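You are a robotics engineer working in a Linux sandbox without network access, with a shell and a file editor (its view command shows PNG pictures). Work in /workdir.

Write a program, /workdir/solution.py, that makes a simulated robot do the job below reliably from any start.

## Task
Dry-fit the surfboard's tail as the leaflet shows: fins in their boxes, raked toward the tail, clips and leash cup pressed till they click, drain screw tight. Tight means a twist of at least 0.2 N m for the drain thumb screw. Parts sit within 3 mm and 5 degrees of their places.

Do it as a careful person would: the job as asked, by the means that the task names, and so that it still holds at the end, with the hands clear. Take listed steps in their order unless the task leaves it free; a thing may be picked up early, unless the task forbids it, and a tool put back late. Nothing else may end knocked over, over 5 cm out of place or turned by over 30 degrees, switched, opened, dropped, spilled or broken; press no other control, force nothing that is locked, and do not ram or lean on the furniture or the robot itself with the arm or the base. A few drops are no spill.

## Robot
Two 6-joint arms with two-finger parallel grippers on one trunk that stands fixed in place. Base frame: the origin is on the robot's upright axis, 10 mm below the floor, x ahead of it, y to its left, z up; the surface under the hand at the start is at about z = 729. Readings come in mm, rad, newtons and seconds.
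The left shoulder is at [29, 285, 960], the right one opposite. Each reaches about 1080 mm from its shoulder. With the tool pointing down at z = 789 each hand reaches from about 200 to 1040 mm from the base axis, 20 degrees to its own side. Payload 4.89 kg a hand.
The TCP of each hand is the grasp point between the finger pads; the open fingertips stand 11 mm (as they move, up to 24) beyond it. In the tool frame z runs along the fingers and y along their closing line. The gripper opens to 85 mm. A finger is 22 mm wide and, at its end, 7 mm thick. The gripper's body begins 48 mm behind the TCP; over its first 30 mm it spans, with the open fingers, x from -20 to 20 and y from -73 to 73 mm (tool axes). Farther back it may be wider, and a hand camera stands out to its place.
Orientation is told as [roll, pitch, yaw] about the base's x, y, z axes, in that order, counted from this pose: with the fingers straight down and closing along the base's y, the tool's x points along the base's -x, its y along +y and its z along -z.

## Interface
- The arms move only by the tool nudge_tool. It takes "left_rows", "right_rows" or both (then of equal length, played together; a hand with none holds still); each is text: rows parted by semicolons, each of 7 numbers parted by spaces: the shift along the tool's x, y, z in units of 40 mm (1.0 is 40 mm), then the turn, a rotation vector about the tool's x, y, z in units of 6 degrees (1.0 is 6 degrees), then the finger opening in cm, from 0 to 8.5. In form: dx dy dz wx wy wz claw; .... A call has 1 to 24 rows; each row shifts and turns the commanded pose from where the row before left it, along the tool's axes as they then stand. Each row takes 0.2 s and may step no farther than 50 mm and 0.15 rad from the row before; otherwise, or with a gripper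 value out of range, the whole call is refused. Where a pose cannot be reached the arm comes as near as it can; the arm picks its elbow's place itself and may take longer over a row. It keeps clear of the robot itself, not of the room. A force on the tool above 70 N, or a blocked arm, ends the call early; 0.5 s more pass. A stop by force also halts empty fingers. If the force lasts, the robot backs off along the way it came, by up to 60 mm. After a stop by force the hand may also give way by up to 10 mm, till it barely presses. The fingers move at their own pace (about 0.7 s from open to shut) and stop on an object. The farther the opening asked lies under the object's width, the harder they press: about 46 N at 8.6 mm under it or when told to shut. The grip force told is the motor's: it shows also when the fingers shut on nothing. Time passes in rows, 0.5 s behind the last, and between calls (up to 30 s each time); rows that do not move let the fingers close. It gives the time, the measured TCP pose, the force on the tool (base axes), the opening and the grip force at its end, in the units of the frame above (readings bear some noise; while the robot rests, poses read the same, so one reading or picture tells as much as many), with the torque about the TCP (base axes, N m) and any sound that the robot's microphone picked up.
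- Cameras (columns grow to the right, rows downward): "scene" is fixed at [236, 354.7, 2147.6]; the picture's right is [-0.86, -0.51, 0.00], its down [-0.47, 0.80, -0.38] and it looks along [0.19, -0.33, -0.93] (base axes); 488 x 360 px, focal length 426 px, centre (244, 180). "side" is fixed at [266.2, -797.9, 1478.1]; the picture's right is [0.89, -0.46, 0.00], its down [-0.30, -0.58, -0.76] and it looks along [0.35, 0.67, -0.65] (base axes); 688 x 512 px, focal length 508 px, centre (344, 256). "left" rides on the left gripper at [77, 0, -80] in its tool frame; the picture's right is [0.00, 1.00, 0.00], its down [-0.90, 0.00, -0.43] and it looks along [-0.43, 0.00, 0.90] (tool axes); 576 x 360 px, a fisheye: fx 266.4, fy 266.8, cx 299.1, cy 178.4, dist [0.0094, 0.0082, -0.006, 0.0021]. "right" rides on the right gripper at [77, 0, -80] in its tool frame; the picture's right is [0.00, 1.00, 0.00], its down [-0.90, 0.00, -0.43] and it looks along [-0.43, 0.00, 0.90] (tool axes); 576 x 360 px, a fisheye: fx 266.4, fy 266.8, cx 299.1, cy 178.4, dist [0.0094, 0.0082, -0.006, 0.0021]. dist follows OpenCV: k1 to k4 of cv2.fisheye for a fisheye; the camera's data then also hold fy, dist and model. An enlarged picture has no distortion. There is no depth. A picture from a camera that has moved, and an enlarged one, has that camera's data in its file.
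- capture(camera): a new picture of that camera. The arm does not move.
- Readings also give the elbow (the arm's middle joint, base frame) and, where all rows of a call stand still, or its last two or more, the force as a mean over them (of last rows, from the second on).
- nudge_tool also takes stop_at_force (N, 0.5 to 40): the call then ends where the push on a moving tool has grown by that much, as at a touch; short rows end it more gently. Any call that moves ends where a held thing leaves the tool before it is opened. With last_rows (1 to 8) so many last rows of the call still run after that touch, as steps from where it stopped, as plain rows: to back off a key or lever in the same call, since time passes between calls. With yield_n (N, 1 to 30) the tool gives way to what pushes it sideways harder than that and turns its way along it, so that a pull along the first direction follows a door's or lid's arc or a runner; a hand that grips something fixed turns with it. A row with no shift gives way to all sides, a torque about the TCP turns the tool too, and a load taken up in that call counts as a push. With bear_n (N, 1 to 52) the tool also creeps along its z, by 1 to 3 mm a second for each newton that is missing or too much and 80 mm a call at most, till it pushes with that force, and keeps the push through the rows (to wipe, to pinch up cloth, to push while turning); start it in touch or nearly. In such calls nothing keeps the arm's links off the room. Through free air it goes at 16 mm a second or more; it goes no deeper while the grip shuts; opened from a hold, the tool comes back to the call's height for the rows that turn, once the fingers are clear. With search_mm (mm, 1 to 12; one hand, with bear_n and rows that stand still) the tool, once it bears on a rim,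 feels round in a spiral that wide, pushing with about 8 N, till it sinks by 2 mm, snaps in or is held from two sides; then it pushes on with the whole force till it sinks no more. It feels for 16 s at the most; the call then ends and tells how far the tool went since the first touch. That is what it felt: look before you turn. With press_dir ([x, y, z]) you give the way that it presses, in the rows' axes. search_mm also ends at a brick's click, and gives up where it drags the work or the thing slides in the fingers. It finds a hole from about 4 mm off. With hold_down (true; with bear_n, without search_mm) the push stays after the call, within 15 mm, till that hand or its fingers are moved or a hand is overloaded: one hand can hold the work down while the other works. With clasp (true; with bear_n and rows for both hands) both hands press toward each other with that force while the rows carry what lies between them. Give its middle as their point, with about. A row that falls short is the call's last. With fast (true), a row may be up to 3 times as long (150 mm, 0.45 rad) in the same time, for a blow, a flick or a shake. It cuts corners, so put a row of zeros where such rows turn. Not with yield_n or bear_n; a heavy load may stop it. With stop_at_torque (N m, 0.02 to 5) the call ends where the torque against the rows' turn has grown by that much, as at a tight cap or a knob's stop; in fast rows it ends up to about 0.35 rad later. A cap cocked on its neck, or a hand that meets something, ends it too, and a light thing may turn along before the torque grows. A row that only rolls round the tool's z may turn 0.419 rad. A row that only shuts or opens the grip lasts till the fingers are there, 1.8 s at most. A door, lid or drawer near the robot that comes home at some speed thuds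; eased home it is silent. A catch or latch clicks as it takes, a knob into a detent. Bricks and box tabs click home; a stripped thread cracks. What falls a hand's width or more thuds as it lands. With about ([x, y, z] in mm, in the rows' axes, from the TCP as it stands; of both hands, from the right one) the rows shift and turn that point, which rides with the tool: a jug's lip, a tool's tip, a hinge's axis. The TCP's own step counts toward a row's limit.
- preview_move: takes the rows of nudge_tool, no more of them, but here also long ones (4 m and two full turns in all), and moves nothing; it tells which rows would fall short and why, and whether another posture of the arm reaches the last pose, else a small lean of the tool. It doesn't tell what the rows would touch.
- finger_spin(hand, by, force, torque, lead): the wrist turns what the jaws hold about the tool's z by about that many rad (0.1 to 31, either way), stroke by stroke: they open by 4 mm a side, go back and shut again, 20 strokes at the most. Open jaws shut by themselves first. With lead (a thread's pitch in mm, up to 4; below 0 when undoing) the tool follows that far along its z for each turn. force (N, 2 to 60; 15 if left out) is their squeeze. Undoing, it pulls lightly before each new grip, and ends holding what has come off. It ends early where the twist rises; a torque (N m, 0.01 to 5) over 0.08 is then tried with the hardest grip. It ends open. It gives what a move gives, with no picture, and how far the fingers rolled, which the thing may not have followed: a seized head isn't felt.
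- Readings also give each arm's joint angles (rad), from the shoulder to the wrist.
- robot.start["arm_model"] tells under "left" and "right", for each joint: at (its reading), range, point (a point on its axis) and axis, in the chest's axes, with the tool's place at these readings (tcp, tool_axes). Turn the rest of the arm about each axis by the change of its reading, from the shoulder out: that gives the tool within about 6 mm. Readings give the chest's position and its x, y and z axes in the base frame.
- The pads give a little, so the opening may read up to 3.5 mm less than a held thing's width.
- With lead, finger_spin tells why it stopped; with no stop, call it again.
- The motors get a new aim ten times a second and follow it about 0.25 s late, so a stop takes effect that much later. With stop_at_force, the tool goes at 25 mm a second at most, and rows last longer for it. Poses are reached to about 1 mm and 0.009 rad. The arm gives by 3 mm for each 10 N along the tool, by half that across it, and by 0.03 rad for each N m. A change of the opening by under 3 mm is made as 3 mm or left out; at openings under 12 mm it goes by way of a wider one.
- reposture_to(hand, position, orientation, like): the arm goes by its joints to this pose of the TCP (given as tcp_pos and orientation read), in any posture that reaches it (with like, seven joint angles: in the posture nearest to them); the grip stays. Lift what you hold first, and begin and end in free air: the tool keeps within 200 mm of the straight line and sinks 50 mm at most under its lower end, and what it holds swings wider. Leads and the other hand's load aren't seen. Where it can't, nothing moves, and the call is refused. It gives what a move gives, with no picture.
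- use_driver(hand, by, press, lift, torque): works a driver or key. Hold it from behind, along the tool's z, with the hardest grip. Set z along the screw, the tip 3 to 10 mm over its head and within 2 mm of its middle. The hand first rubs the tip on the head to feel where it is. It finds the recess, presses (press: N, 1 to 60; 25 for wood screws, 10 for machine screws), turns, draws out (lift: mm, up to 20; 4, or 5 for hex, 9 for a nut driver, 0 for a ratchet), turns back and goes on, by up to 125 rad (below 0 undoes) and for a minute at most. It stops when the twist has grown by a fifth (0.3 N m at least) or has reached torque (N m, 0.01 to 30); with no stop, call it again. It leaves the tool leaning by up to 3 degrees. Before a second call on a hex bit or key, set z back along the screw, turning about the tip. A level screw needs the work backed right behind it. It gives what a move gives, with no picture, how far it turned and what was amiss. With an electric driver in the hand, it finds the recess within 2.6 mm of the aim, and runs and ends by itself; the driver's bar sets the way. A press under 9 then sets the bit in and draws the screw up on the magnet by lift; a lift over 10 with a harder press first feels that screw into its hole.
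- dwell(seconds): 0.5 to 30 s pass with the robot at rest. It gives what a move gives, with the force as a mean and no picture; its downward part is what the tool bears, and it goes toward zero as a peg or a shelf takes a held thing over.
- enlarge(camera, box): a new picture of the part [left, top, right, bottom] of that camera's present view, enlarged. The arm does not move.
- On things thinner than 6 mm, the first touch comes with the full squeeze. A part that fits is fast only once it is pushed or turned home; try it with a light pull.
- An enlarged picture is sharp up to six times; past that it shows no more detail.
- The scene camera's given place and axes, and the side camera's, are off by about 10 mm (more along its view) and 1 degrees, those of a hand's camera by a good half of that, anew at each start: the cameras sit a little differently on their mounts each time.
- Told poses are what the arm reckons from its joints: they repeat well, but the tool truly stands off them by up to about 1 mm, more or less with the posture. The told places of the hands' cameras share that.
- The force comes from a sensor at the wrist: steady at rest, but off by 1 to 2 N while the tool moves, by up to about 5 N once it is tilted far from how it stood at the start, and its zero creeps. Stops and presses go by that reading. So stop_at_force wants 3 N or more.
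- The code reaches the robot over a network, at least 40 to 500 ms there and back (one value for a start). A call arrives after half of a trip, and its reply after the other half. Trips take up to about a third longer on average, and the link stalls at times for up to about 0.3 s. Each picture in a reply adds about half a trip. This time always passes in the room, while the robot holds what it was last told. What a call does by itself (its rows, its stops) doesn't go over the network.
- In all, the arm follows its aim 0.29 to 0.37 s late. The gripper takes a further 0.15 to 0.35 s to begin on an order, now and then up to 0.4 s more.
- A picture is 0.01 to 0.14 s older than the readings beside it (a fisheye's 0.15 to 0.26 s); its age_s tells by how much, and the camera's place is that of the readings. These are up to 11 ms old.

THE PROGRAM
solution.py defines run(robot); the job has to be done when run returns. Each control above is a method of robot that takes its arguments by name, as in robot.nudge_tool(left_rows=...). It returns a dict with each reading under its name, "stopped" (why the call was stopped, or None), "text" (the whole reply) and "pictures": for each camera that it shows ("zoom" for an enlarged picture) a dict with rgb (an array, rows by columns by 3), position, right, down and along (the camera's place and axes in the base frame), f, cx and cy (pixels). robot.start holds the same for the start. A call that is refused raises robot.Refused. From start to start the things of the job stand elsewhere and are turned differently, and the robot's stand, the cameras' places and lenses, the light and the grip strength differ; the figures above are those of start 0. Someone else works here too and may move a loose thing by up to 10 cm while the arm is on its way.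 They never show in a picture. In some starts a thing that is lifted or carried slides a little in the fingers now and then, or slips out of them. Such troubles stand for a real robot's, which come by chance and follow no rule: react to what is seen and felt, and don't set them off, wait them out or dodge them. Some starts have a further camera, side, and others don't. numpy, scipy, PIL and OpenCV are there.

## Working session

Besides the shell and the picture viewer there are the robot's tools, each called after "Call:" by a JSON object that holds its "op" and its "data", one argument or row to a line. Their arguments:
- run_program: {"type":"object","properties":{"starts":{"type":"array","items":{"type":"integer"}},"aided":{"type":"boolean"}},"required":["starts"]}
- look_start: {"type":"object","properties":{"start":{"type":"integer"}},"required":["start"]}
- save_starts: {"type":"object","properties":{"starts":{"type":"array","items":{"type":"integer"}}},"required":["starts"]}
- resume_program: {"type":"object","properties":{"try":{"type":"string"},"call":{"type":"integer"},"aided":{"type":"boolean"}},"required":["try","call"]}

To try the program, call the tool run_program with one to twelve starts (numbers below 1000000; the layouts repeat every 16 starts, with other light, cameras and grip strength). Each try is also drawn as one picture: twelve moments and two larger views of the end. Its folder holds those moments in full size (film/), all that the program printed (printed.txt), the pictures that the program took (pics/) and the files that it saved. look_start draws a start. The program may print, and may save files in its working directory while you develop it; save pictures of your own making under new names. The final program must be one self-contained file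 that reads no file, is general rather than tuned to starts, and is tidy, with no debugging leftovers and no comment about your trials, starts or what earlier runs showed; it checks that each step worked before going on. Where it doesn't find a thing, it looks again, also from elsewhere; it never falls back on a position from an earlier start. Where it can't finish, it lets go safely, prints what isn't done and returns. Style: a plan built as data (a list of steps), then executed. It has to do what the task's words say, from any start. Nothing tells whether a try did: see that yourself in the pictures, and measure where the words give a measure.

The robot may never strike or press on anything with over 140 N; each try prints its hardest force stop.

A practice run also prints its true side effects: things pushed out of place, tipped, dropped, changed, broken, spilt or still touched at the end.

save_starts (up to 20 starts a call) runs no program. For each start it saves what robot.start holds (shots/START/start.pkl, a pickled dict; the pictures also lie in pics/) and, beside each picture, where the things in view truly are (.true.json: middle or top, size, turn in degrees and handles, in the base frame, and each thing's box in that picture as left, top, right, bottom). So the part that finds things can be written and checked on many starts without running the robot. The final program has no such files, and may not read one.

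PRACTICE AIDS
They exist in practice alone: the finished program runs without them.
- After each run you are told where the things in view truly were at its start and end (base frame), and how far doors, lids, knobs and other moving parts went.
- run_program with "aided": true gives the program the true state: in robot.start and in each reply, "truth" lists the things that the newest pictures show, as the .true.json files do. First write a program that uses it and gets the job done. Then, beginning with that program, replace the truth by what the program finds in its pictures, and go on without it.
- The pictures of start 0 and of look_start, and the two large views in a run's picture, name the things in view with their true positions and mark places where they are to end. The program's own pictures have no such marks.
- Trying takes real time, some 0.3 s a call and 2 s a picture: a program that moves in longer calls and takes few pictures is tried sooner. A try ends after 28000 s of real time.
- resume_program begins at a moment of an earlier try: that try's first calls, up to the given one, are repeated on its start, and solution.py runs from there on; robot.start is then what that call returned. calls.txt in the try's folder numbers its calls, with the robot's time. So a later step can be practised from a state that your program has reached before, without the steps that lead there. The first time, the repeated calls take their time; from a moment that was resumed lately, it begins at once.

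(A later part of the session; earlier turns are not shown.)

```bash
cd /workdir; cat > solution.py <<'EOF'
import numpy as np, pickle
from scipy.spatial.transform import Rotation as Rot
R0=np.diag([-1.,1,-1])
def ori(rpy): return Rot.from_euler('xyz',rpy).as_matrix()@R0
class B:
    def __init__(s,robot):
        s.r=robot; s.last=robot.start
    def pose(s,h): return np.array(s.last[h+'_tcp_pos']), ori(s.last[h+'_orientation'])
    def move(s,h,p,R,w=8.5,**kw):
        p0,Ra=s.pose(h); p=np.array(p,float)
        rv=Rot.from_matrix(Ra.T@R).as_rotvec()
        n=int(max(1,np.ceil(np.linalg.norm(p-p0)/45),np.ceil(np.linalg.norm(rv)/0.14)))
        rows=[];Rc=Ra
        for i in range(n):
            d=Rc.T@(p-p0)/n/40; w_=np.degrees(rv/n)/6
            rows.append(' '.join('%.5f'%v for v in [*d,*w_,w])); Rc=Rc@Rot.from_rotvec(rv/n).as_matrix()
        for i in range(0,n,24):
            s.last=s.r.nudge_tool(**{h+'_rows':'; '.join(rows[i:i+24])},**kw)
        print(h,p,'->',s.last[h+'_tcp_pos'],s.last[h+'_orientation'],s.last['stopped'],list(s.last['pictures']))
def run(robot):
    b=B(robot)
    print(robot.start.get('truth'))
    r=robot.enlarge(camera='side',box=[415,75,625,325])
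    print(r['text']); print({k:(v if k!='rgb' else v.shape) for k,v in r['pictures']['zoom'].items()})
    b.move('left',[560,420,1100],ori([0,0,0]))
    print(b.last['text'])
    b.move('right',[760,-110,1080],ori([0,-0.45,0]))
    r=robot.capture(camera='right'); print(r['text']); print(r.get('truth'))
    r=robot.enlarge(camera='right',box=[130,30,470,260])
    print(r['text']); print({k:(v if k!='rgb' else v.shape) for k,v in r['pictures']['zoom'].items()})
    for box in ([130,40,310,160],[290,40,470,160],[130,130,310,250],[290,130,470,250]):
        r=robot.enlarge(camera='right',box=box)
    b.move('right',[540,-110,880],ori([0,0,0]))
    r=robot.capture(camera='right'); print(r.get('truth'))
    r=robot.enlarge(camera='right',box=[200,40,480,220])
    b.move('right',[440,-240,860],ori([0,0,0]))
    r=robot.capture(camera='right'); print(r.get('truth'))
    r=robot.enlarge(camera='right',box=[200,60,420,220])
    b.move('right',[450,-480,1100],ori([0,0,0]))
    r=robot.capture(camera='scene'); print(r.get('truth'))
EOF
```

```text
(no output)
```

Call:
{"op": "run_program", "data": {
  "starts": [0],
  "aided": true
}}

```text
start 0: the program ran to its end; ended at 14 s after 17 calls; force stops 0; side effects: none; picture: runs/002_start0/film.png
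truly, at the start (base frame, mm): long fin box middle [717.0, -176.0, 742.0], turned -99.0 degrees; keel fin middle [767.0, -476.0, 829.0], turned 71.0 degrees; short fin box middle [582.0, -120.0, 742.0], turned -104.0 degrees; small side fin middle [563.0, -405.0, 799.0], turned 71.0 degrees; short fin box middle [836.0, -208.0, 742.0], turned -103.0 degrees; small side fin middle [614.0, -423.0, 799.0], turned 71.0 degrees; medium fin box middle [777.0, -218.0, 742.0], turned -95.0 degrees; large side fin middle [665.0, -442.0, 809.0], turned 71.0 degrees; medium fin box middle [652.0, -201.0, 742.0], turned -106.0 degrees; large side fin middle [716.0, -460.0, 809.0], turned 71.0 degrees; drain collar middle [534.0, -110.0, 742.0], turned -125.0 degrees; lock clip middle [412.0, -450.0, 752.0], turned -99.0 degrees; lock clip middle [421.0, -399.0, 752.0], turned -99.0 degrees; lock clip middle [429.0, -347.0, 752.0], turned -99.0 degrees; lock clip middle [437.0, -296.0, 752.0], turned -99.0 degrees; lock clip middle [445.0, -244.0, 752.0], turned -99.0 degrees
truly, at the end (base frame, mm): long fin box middle [717.0, -176.0, 742.0], turned -99.0 degrees; keel fin middle [767.0, -476.0, 829.0], turned 71.0 degrees; short fin box middle [582.0, -120.0, 742.0], turned -104.0 degrees; small side fin middle [563.0, -405.0, 799.0], turned 71.0 degrees; short fin box middle [836.0, -208.0, 742.0], turned -103.0 degrees; small side fin middle [614.0, -423.0, 799.0], turned 71.0 degrees; medium fin box middle [777.0, -218.0, 742.0], turned -95.0 degrees; large side fin middle [665.0, -442.0, 809.0], turned 71.0 degrees; medium fin box middle [652.0, -201.0, 742.0], turned -106.0 degrees; large side fin middle [716.0, -460.0, 809.0], turned 71.0 degrees; drain collar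 middle [534.0, -110.0, 742.0], turned -125.0 degrees; lock clip middle [412.0, -450.0, 752.0], turned -99.0 degrees; lock clip middle [421.0, -399.0, 752.0], turned -99.0 degrees; lock clip middle [429.0, -347.0, 752.0], turned -99.0 degrees; lock clip middle [437.0, -296.0, 752.0], turned -99.0 degrees; lock clip middle [445.0, -244.0, 752.0], turned -99.0 degrees
ip', 'centre': [445.0, -244.0, 752.0], 'size': [35.0, 17.0, 26.0], 'yaw': -99.0, 'tilt': 0, 'foot_top_z': [739.0, 765.0]}]
right [ 450. -480. 1100.] -> [451.2, -478.7, 1101.0] [-0.002, 0.003, 0.002] None []
[{'name': 'long fin box', 'centre': [717.0, -176.0, 742.0], 'size': [173.0, 31.0, 25.0], 'yaw': -99.0, 'tilt': 0, 'foot_top_z': [729.0, 754.0]}, {'name': 'keel fin', 'centre': [767.0, -476.0, 829.0], 'size': [182.0, 7.0, 171.0], 'yaw': 71.0, 'tilt': 0, 'foot_top_z': [743.0, 914.0]}, {'name': 'short fin box', 'centre': [582.0, -120.0, 742.0], 'size': [121.0, 31.0, 25.0], 'yaw': -104.0, 'tilt': 0, 'foot_top_z': [729.0, 754.0]}, {'name': 'small side fin', 'centre': [563.0, -405.0, 799.0], 'size': [131.0, 7.0, 111.0], 'yaw': 71.0, 'tilt': 0, 'foot_top_z': [743.0, 854.0]}, {'name': 'short fin box', 'centre': [836.0, -208.0, 742.0], 'size': [121.0, 31.0, 25.0], 'yaw': -103.0, 'tilt': 0, 'foot_top_z': [729.0, 754.0]}, {'name': 'small side fin', 'centre': [614.0, -423.0, 799.0], 'size': [131.0, 7.0, 111.0], 'yaw': 71.0, 'tilt': 0, 'foot_top_z': [743.0, 854.0]}, {'name': 'medium fin box', 'centre': [777.0, -218.0, 742.0], 'size': [142.0, 31.0, 25.0], 'yaw': -95.0, 'tilt': 0, 'foot_top_z': [729.0, 754.0]}, {'name': 'large side fin', 'centre': [665.0, -442.0, 809.0], 'size': [154.0, 7.0, 132.0], 'yaw': 71.0, 'tilt': 0, 'foot_top_z': [743.0, 875.0]}, {'name': 'medium fin box', 'centre': [652.0, -201.0, 742.0], 'size':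 [142.0, 31.0, 25.0], 'yaw': -106.0, 'tilt': 0, 'foot_top_z': [729.0, 754.0]}, {'name': 'large side fin', 'centre': [716.0, -460.0, 809.0], 'size': [154.0, 7.0, 132.0], 'yaw': 71.0, 'tilt': 0, 'foot_top_z': [743.0, 875.0]}, {'name': 'drain collar', 'centre': [534.0, -110.0, 742.0], 'size': [23.0, 23.0, 25.0], 'yaw': -125.0, 'tilt': 0, 'foot_top_z': [730.0, 754.0]}, {'name': 'lock clip', 'centre': [412.0, -450.0, 752.0], 'size': [35.0, 17.0, 26.0], 'yaw': -99.0, 'tilt': 0, 'foot_top_z': [739.0, 765.0]}, {'name': 'lock clip', 'centre': [421.0, -399.0, 752.0], 'size': [35.0, 17.0, 26.0], 'yaw': -99.0, 'tilt': 0, 'foot_top_z': [739.0, 765.0]}, {'name': 'lock clip', 'centre': [429.0, -347.0, 752.0], 'size': [35.0, 17.0, 26.0], 'yaw': -99.0, 'tilt': 0, 'foot_top_z': [739.0, 765.0]}, {'name': 'lock clip', 'centre': [437.0, -296.0, 752.0], 'size': [35.0, 17.0, 26.0], 'yaw': -99.0, 'tilt': 0, 'foot_top_z': [739.0, 765.0]}, {'name': 'lock clip', 'centre': [445.0, -244.0, 752.0], 'size': [35.0, 17.0, 26.0], 'yaw': -99.0, 'tilt': 0, 'foot_top_z': [739.0, 765.0]}]
```

```bash
cd /workdir; ls -R runs/002_start0; cat runs/002_start0/calls.txt | cut -c1-200; cut -c1-400 runs/002_start0/printed.txt; grep -o "'name': '[a-z ]*'" runs/002_start0/printed.txt | sort | uniq -c
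```

```text
runs/002_start0:
calls.txt
film
film.png
pics
printed.txt
solution.py

runs/002_start0/film:
00_0s.png
01_0s.png
02_5s.png
03_5s.png
04_5s.png
05_11s.png
06_11s.png
07_14s.png
08_14s.png
09_14s.png
10_14s.png
11_14s.png

runs/002_start0/pics:
000_left.json
000_left.png
000_right.json
000_right.png
000_scene.json
000_scene.png
000_side.json
000_side.png
001_zoom.json
001_zoom.png
004_right.json
004_right.png
005_zoom.json
005_zoom.png
007_zoom.json
007_zoom.png
008_zoom.json
008_zoom.png
009_zoom.json
009_zoom.png
010_zoom.json
010_zoom.png
012_right.json
012_right.png
013_zoom.json
013_zoom.png
016_right.json
016_right.png
017_zoom.json
017_zoom.png
019_scene.json
019_scene.png
1 0.1 s enlarge
2 2.4 s nudge_tool
3 4.8 s nudge_tool
4 5.0 s capture
5 5.2 s enlarge
6 5.5 s enlarge
7 5.7 s enlarge
8 5.9 s enlarge
9 6.1 s enlarge
10 8.4 s nudge_tool
11 8.6 s capture
12 8.8 s enlarge
13 10.5 s nudge_tool
14 10.7 s capture
15 10.9 s enlarge
16 13.4 s nudge_tool
17 13.5 s capture
[{'name': 'long fin box', 'centre': [717.0, -176.0, 742.0], 'size': [173.0, 31.0, 25.0], 'yaw': -99.0, 'tilt': 0, 'foot_top_z': [729.0, 754.0]}, {'name': 'keel fin', 'centre': [767.0, -476.0, 829.0], 'size': [182.0, 7.0, 171.0], 'yaw': 71.0, 'tilt': 0, 'foot_top_z': [743.0, 914.0]}, {'name': 'short fin box', 'centre': [582.0, -120.0, 742.0], 'size': [121.0, 31.0, 25.0], 'yaw': -104.0, 'tilt': 0, '
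2.05 times; it has an f, cx and cy of its own
{'position': array([ 266.2, -797.9, 1478.1]), 'right': array([ 0.8875, -0.4609,  0.    ]), 'down': array([-0.3012, -0.58  , -0.7569]), 'along': array([ 0.3488,  0.6717, -0.6535]), 'f': 1039.3, 'cx': -16.4, 'cy': 370.7, 'age_s': 0.093, 'rgb': (512, 688, 3)}
left [ 560.  420. 1100.] -> [560.6, 419.6, 1100.3] [-0.003, -0.002, 0.002] None []
t: 2.4
left_tcp_pos: [560.6, 419.6, 1100.3]
left_orientation: [-0.003, -0.002, 0.002]
left_contact_force: [0.3, -0.3, 0.6]
left_wrist_torque: [0.07, 0.03, -0.01]
left_width: 85.1
left_grasp_force: 0.0
left_joint angles: [-0.272, -0.017, 0.0, 1.698, 1.681, 1.567, -0.271]
left_elbow: [54.8, 410.9, 1384.9]
right_tcp_pos: [554.0, -348.2, 1017.0]
right_orientation: [0.002, 0.0, 0.0]
right_contact_force: [0.2, -0.2, 0.0]
right_wrist_torque: [0.03, 0.02, 0.0]
right_width: 85.1
right_grasp_force: 0.1
right_joint angles: [-0.129, 0.023, 0.0, 1.874, 1.897, 1.569, -0.127]
right_elbow: [70.1, -414.0, 1385.0]
left joints allow a turn about the tool's z of: [2.793, -3.316]
chest position: [0.1, 0.2, 960.2]
chest axes: [[1.0, 0.0001, 0.0], [-0.0001, 1.0, 0.0], [0.0, 0.0, 1.0]]
right [ 760. -110. 1080.] -> [760.3, -109.6, 1079.9] [0.002, -0.447, -0.007] None []
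taken
[{'name': 'long fin box', 'centre': [717.0, -176.0, 742.0], 'size': [173.0, 31.0, 25.0], 'yaw': -99.0, 'tilt': 0, 'foot_top_z': [729.0, 754.0]}, {'name': 'keel fin', 'centre': [767.0, -476.0, 829.0], 'size': [182.0, 7.0, 171.0], 'yaw': 71.0, 'tilt': 0, 'foot_top_z': [743.0, 914.0]}, {'name': 'short fin box', 'centre': [582.0, -120.0, 742.0], 'size': [121.0, 31.0, 25.0], 'yaw': -104.0, 'tilt': 0, '
1.29 times; it has an f, cx and cy of its own
{'position': array([ 656.4, -109.5, 1119.6]), 'right': array([0.0057, 1.    , 0.0039]), 'down': array([ 0.6247, -0.0066,  0.7809]), 'along': array([ 0.7809, -0.002 , -0.6247]), 'f': 343.2, 'cx': 285.7, 'cy': 350.6, 'age_s': 0.204, 'rgb': (576, 576, 3)}
right [ 540. -110.  880.] -> [540.9, -112.2, 879.7] [-0.005, -0.007, 0.002] None []
[{'name': 'long fin box', 'centre': [717.0, -176.0, 742.0], 'size': [173.0, 31.0, 25.0], 'yaw': -99.0, 'tilt': 0, 'foot_top_z': [729.0, 754.0]}, {'name': 'keel fin', 'centre': [767.0, -476.0, 829.0], 'size': [182.0, 7.0, 171.0], 'yaw': 71.0, 'tilt': 0, 'foot_top_z': [743.0, 914.0]}, {'name': 'short fin box', 'centre': [582.0, -120.0, 742.0], 'size': [121.0, 31.0, 25.0], 'yaw': -104.0, 'tilt': 0, '
right [ 440. -240.  860.] -> [439.9, -240.2, 859.8] [0.007, 0.0, 0.002] None []
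[{'name': 'long fin box', 'centre': [717.0, -176.0, 742.0], 'size': [173.0, 31.0, 25.0], 'yaw': -99.0, 'tilt': 0, 'foot_top_z': [729.0, 754.0]}, {'name': 'keel fin', 'centre': [767.0, -476.0, 829.0], 'size': [182.0, 7.0, 171.0], 'yaw': 71.0, 'tilt': 0, 'foot_top_z': [743.0, 914.0]}, {'name': 'short fin box', 'centre': [582.0, -120.0, 742.0], 'size': [121.0, 31.0, 25.0], 'yaw': -104.0, 'tilt': 0, '
right [ 450. -480. 1100.] -> [451.2, -478.7, 1101.0] [-0.002, 0.003, 0.002] None []
[{'name': 'long fin box', 'centre': [717.0, -176.0, 742.0], 'size': [173.0, 31.0, 25.0], 'yaw': -99.0, 'tilt': 0, 'foot_top_z': [729.0, 754.0]}, {'name': 'keel fin', 'centre': [767.0, -476.0, 829.0], 'size': [182.0, 7.0, 171.0], 'yaw': 71.0, 'tilt': 0, 'foot_top_z': [743.0, 914.0]}, {'name': 'short fin box', 'centre': [582.0, -120.0, 742.0], 'size': [121.0, 31.0, 25.0], 'yaw': -104.0, 'tilt': 0, '
      5 'name': 'drain collar'
      5 'name': 'keel fin'
     10 'name': 'large side fin'
     25 'name': 'lock clip'
      5 'name': 'long fin box'
     10 'name': 'medium fin box'
     10 'name': 'short fin box'
     10 'name': 'small side fin'
```

View /workdir/runs/002_start0/film.png

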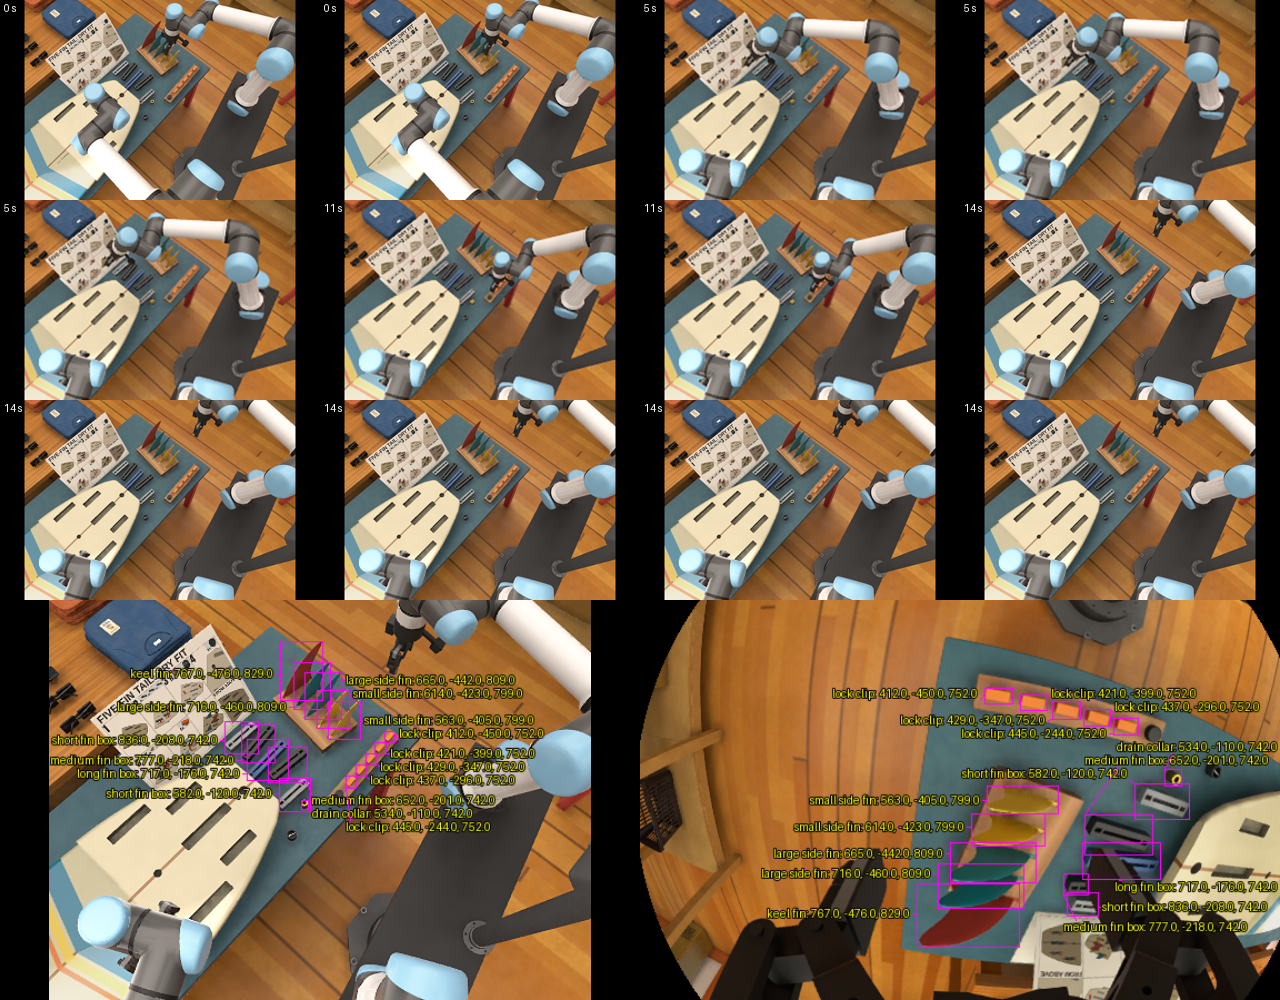

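```bash
cd /workdir; cat > mont.py <<'EOF'
import sys
from PIL import Image, ImageDraw
def mont(files,out,cols=3,rot=0,scale=1.0):
    ims=[Image.open(f).convert('RGB') for f in files]
    if rot: ims=[i.rotate(rot,expand=True) for i in ims]
    if scale!=1: ims=[i.resize((int(i.width*scale),int(i.height*scale)),Image.LANCZOS) for i in ims]
    w=max(i.width for i in ims);h=max(i.height for i in ims)
    cols=min(cols,len(ims))
    M=Image.new('RGB',(w*cols,h*((len(ims)+cols-1)//cols)))
    for k,(i,f) in enumerate(zip(ims,files)):
        ImageDraw.Draw(i).text((3,3),'/'.join(f.split('/')[-3::2]),fill=(255,0,255))
        M.paste(i,((k%cols)*w,(k//cols)*h))
    M.save(out)
if __name__=='__main__':
    mont(sys.argv[5:],sys.argv[1],int(sys.argv[2]),int(sys.argv[3]),float(sys.argv[4]))
EOF
P=runs/002_start0/pics; python3 mont.py v/a.png 3 180 1 $P/004_right.png $P/005_zoom.png $P/007_zoom.png $P/008_zoom.png $P/009_zoom.png $P/010_zoom.png;  python3 mont.py v/b.png 2 180 1.3 $P/012_right.png $P/013_zoom.png $P/016_right.png $P/017_zoom.png
```

```text
(no output)
```

View /workdir/v/a.png

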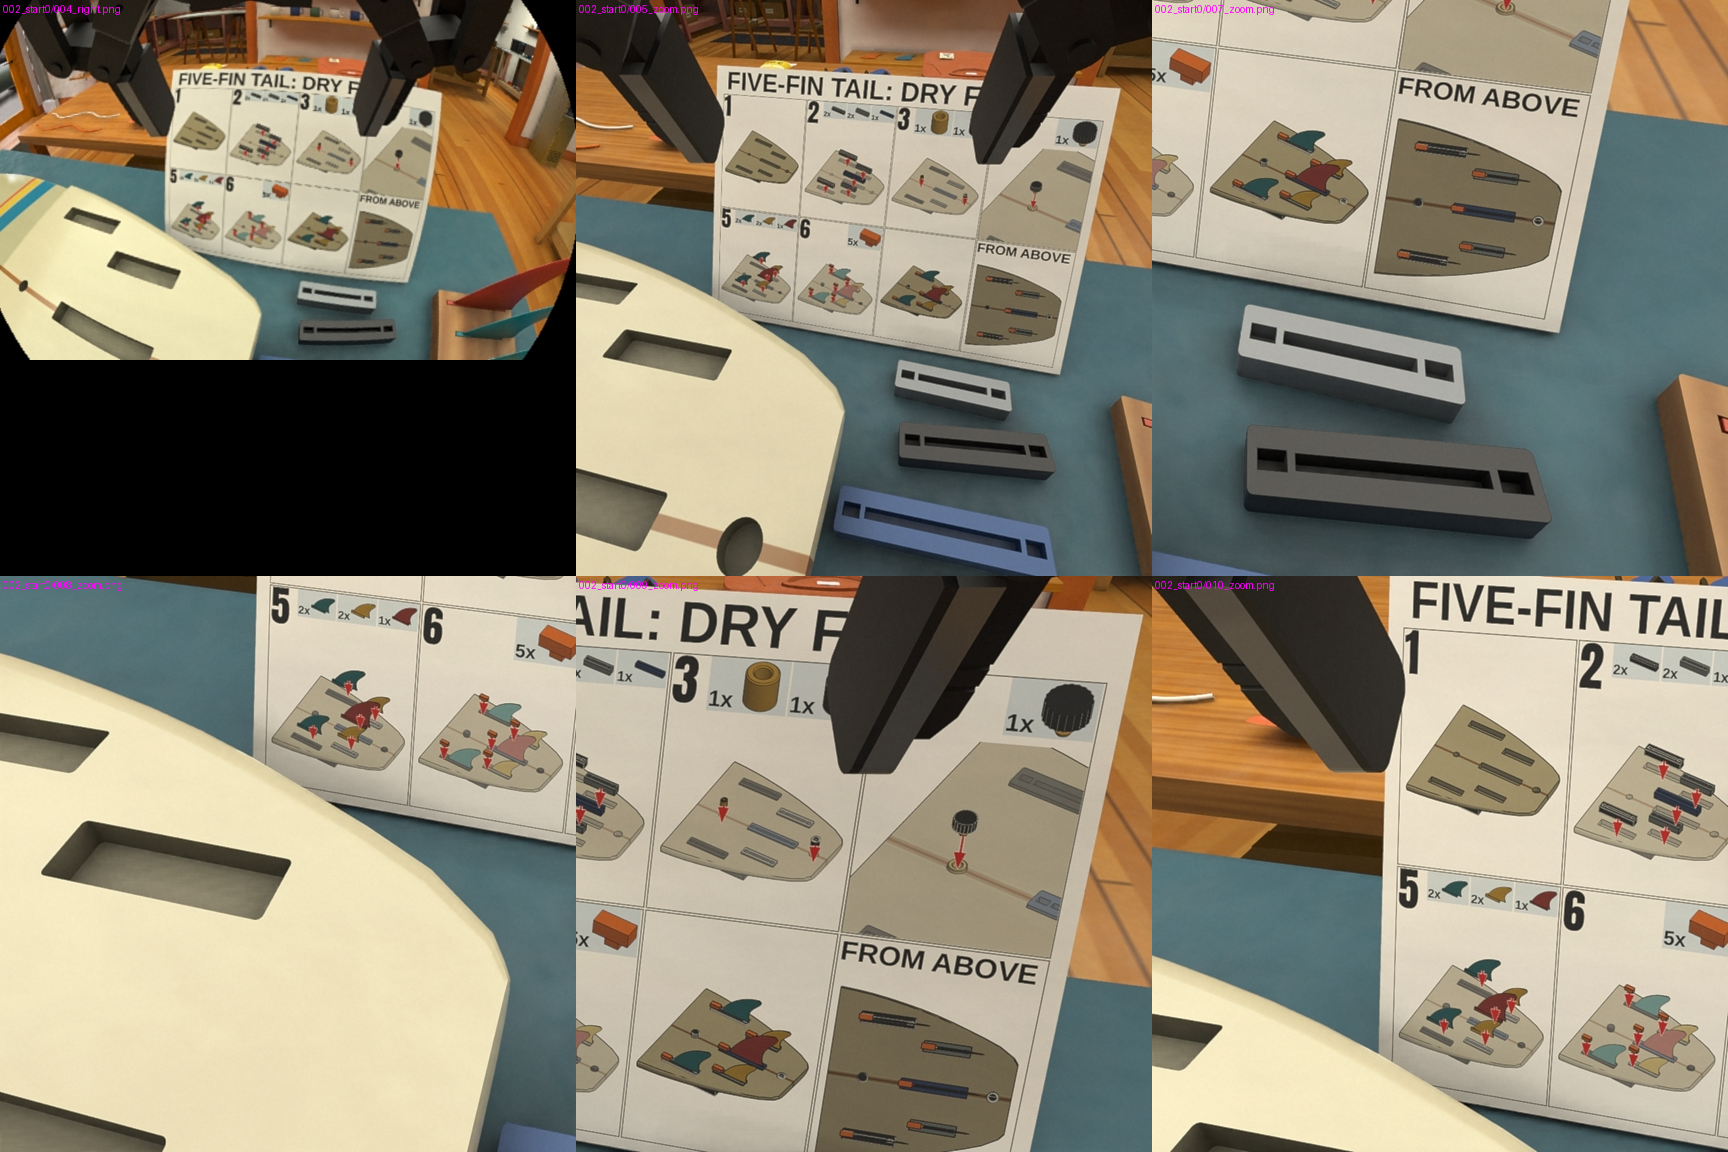

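View /workdir/v/b.png

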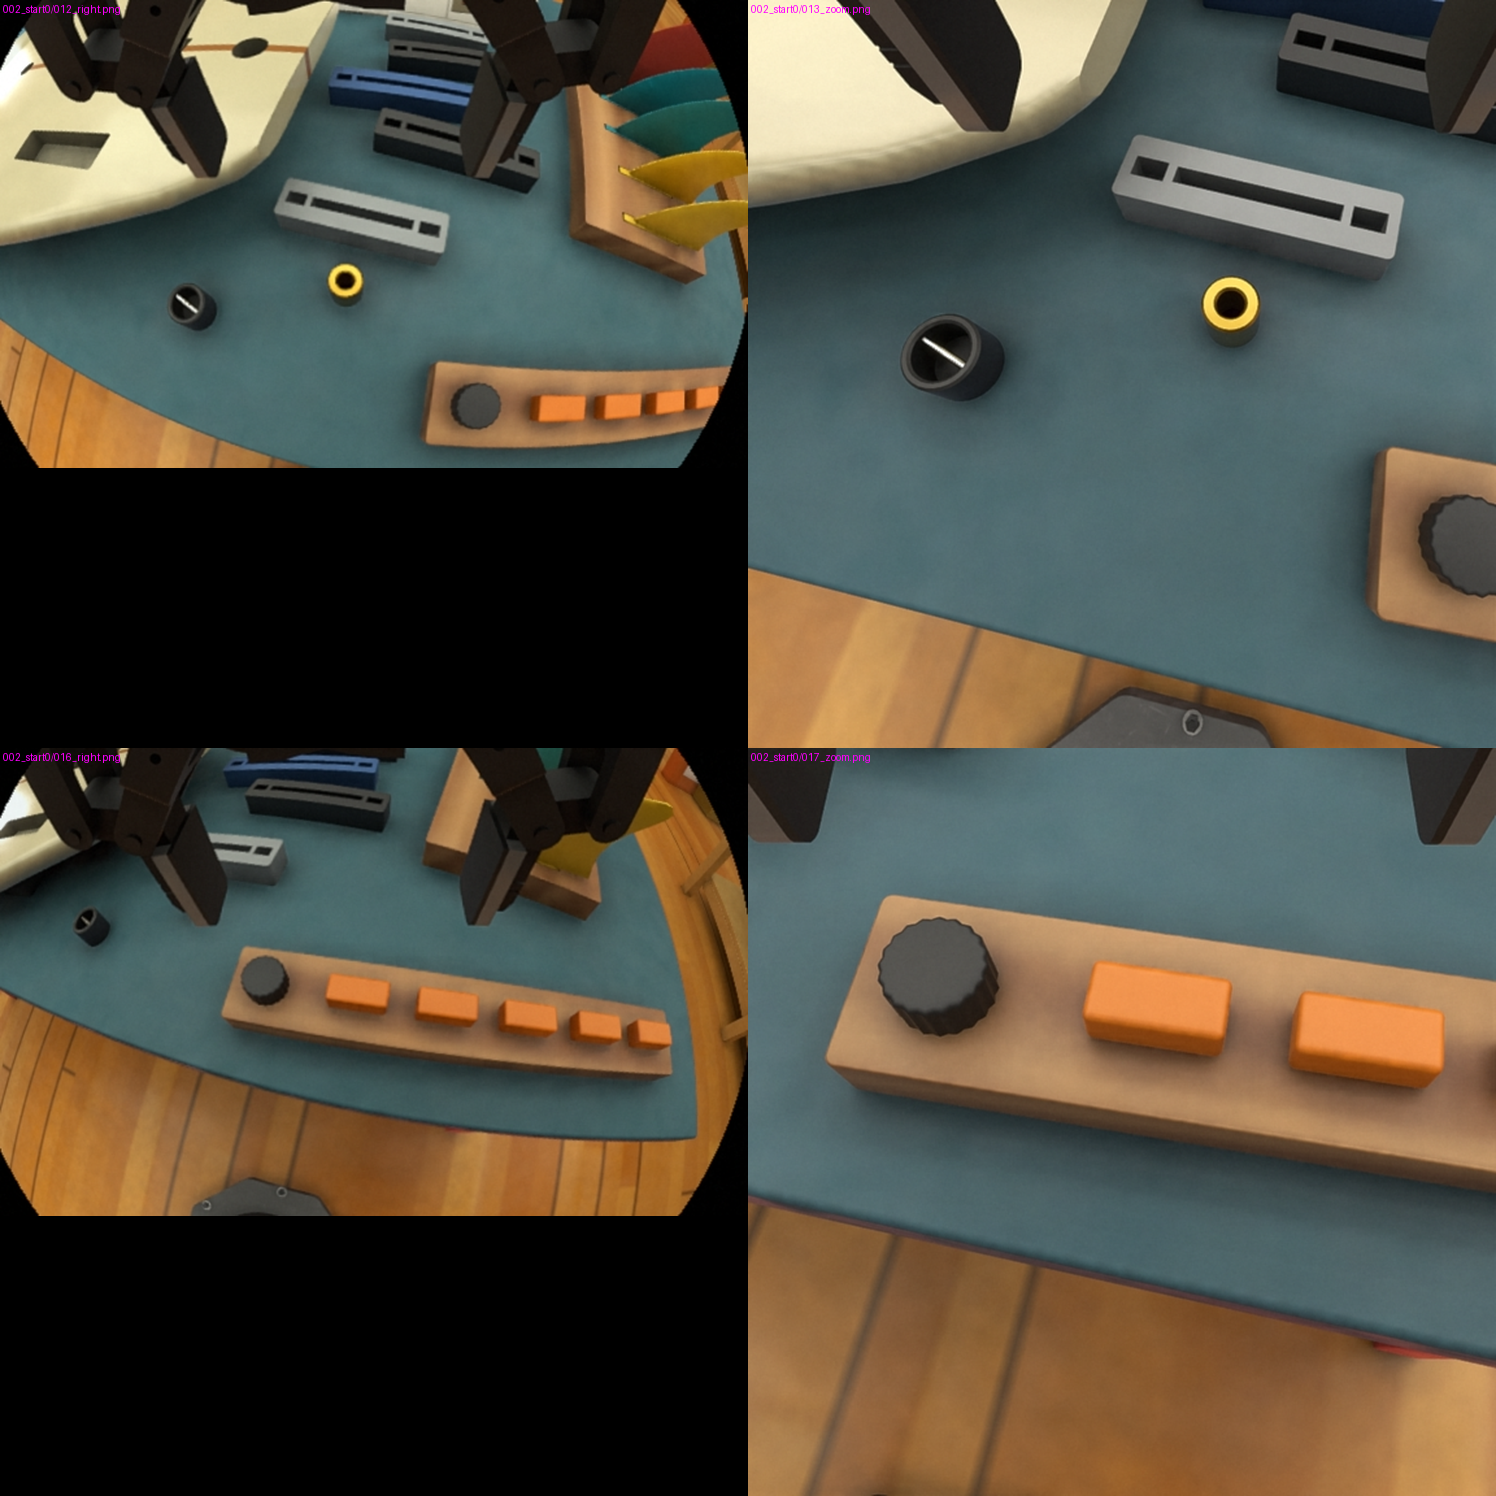

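```bash
cd /workdir; python3 - <<'EOF'
s=open('solution.py').read()
s=s[:s.index('def run')]
open('base0.py','w').write(s)
s+='''
def proj(pic,P):
    d=np.array(P)-pic['position']; x,y,z=d@pic['right'],d@pic['down'],d@pic['along']
    if pic.get('model')!='fisheye': return pic['cx']+pic['f']*x/z,pic['cy']+pic['f']*y/z
    r=np.hypot(x,y); t=np.arctan2(r,z); k=pic['dist']; td=t*(1+k[0]*t**2+k[1]*t**4+k[2]*t**6+k[3]*t**8)
    return pic['cx']+pic['f']*td*x/r,pic['cy']+pic['fy']*td*y/r
def run(robot):
    b=B(robot)
    b.move('left',[560,420,1100],ori([0,0,0]))
    b.move('right',[760,-110,1080],ori([0,-0.45,0]))
    b.move('right',[800,-90,1060],ori([0,-0.65,-0.17]))
    r=robot.capture(camera='right')
    for row,y in enumerate((215,140)):
        for x in (400,330,260,190):
            robot.enlarge(camera='right',box=[x-48,y-48,x+48,y+48])
    b.move('right',[600,-300,1060],ori([0,0,0]))
    b.move('right',[440,-380,900],ori([0,-0.4,-0.33]))
    robot.capture(camera='right')
    robot.enlarge(camera='right',box=[180,60,420,300])
    b.move('right',[450,-480,1100],ori([0,0,0]))
    for p in ([700,250,1000],[740,330,880],[720,20,880],[600,300,880]):
        b.move('left',p,ori([0,0.3,-0.17]))
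        robot.capture(camera='left')
        robot.enlarge(camera='left',box=[180,30,420,270])
'''
open('solution.py','w').write(s)
EOF
```

```text
(no output)
```

Call:
{"op": "run_program", "data": {
  "starts": [0]
}}

```text
start 0: the program ran to its end; ended at 28 s after 29 calls; force stops 0; side effects: none; picture: runs/003_start0/film.png
truly, at the start (base frame, mm): long fin box middle [717.0, -176.0, 742.0], turned -99.0 degrees; keel fin middle [767.0, -476.0, 829.0], turned 71.0 degrees; short fin box middle [582.0, -120.0, 742.0], turned -104.0 degrees; small side fin middle [563.0, -405.0, 799.0], turned 71.0 degrees; short fin box middle [836.0, -208.0, 742.0], turned -103.0 degrees; small side fin middle [614.0, -423.0, 799.0], turned 71.0 degrees; medium fin box middle [777.0, -218.0, 742.0], turned -95.0 degrees; large side fin middle [665.0, -442.0, 809.0], turned 71.0 degrees; medium fin box middle [652.0, -201.0, 742.0], turned -106.0 degrees; large side fin middle [716.0, -460.0, 809.0], turned 71.0 degrees; drain collar middle [534.0, -110.0, 742.0], turned -125.0 degrees; lock clip middle [412.0, -450.0, 752.0], turned -99.0 degrees; lock clip middle [421.0, -399.0, 752.0], turned -99.0 degrees; lock clip middle [429.0, -347.0, 752.0], turned -99.0 degrees; lock clip middle [437.0, -296.0, 752.0], turned -99.0 degrees; lock clip middle [445.0, -244.0, 752.0], turned -99.0 degrees
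truly, at the end (base frame, mm): long fin box middle [717.0, -176.0, 742.0], turned -99.0 degrees; keel fin middle [767.0, -476.0, 829.0], turned 71.0 degrees; short fin box middle [582.0, -120.0, 742.0], turned -104.0 degrees; small side fin middle [563.0, -405.0, 799.0], turned 71.0 degrees; short fin box middle [836.0, -208.0, 742.0], turned -103.0 degrees; small side fin middle [614.0, -423.0, 799.0], turned 71.0 degrees; medium fin box middle [777.0, -218.0, 742.0], turned -95.0 degrees; large side fin middle [665.0, -442.0, 809.0], turned 71.0 degrees; medium fin box middle [652.0, -201.0, 742.0], turned -106.0 degrees; large side fin middle [716.0, -460.0, 809.0], turned 71.0 degrees; drain collar middle [534.0, -110.0, 742.0], turned -125.0 degrees; lock clip middle [412.0, -450.0, 752.0], turned -99.0 degrees; lock clip middle [421.0, -399.0, 752.0], turned -99.0 degrees; lock clip middle [429.0, -347.0, 752.0], turned -99.0 degrees; lock clip middle [437.0, -296.0, 752.0], turned -99.0 degrees; lock clip middle [445.0, -244.0, 752.0], turned -99.0 degrees
left [ 560.  420. 1100.] -> [560.1, 419.6, 1100.0] [-0.003, -0.002, 0.002] None []
right [ 760. -110. 1080.] -> [759.5, -109.7, 1079.5] [0.002, -0.447, -0.007] None []
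right [ 800.  -90. 1060.] -> [800.8, -90.5, 1060.7] [-0.001, -0.649, -0.161] None []
right [ 600. -300. 1060.] -> [599.2, -299.0, 1059.3] [0.005, -0.007, -0.004] None []
right [ 440. -380.  900.] -> [439.1, -381.4, 901.2] [-0.002, -0.4, -0.33] None []
right [ 450. -480. 1100.] -> [450.4, -478.6, 1099.5] [-0.003, -0.002, 0.004] None []
left [ 700.  250. 1000.] -> [699.2, 250.7, 1000.1] [0.002, 0.302, -0.175] None []
left [740. 330. 880.] -> [740.5, 328.8, 880.2] [0.0, 0.295, -0.166] None []
left [720.  20. 880.] -> [719.1, 21.3, 879.7] [0.002, 0.302, -0.174] None []
left [600. 300. 880.] -> [599.2, 298.0, 879.1] [-0.002, 0.3, -0.167] None []
```

```bash
cd /workdir; P=runs/003_start0/pics; F=($(ls $P/*.png | grep -v 000_)); echo ${F[@]}; python3 mont.py v/a.png 3 180 1 ${F[@]:0:9};  python3 mont.py v/b.png 3 180 1 ${F[10]} ${F[11]} ${F[12]} ${F[14]} ${F[16]} ${F[18]}
```

```text
runs/003_start0/pics/005_right.png runs/003_start0/pics/006_zoom.png runs/003_start0/pics/007_zoom.png runs/003_start0/pics/008_zoom.png runs/003_start0/pics/009_zoom.png runs/003_start0/pics/010_zoom.png runs/003_start0/pics/011_zoom.png runs/003_start0/pics/012_zoom.png runs/003_start0/pics/013_zoom.png runs/003_start0/pics/017_right.png runs/003_start0/pics/018_zoom.png runs/003_start0/pics/022_left.png runs/003_start0/pics/023_zoom.png runs/003_start0/pics/025_left.png runs/003_start0/pics/026_zoom.png runs/003_start0/pics/029_left.png runs/003_start0/pics/030_zoom.png runs/003_start0/pics/032_left.png runs/003_start0/pics/033_zoom.png
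```

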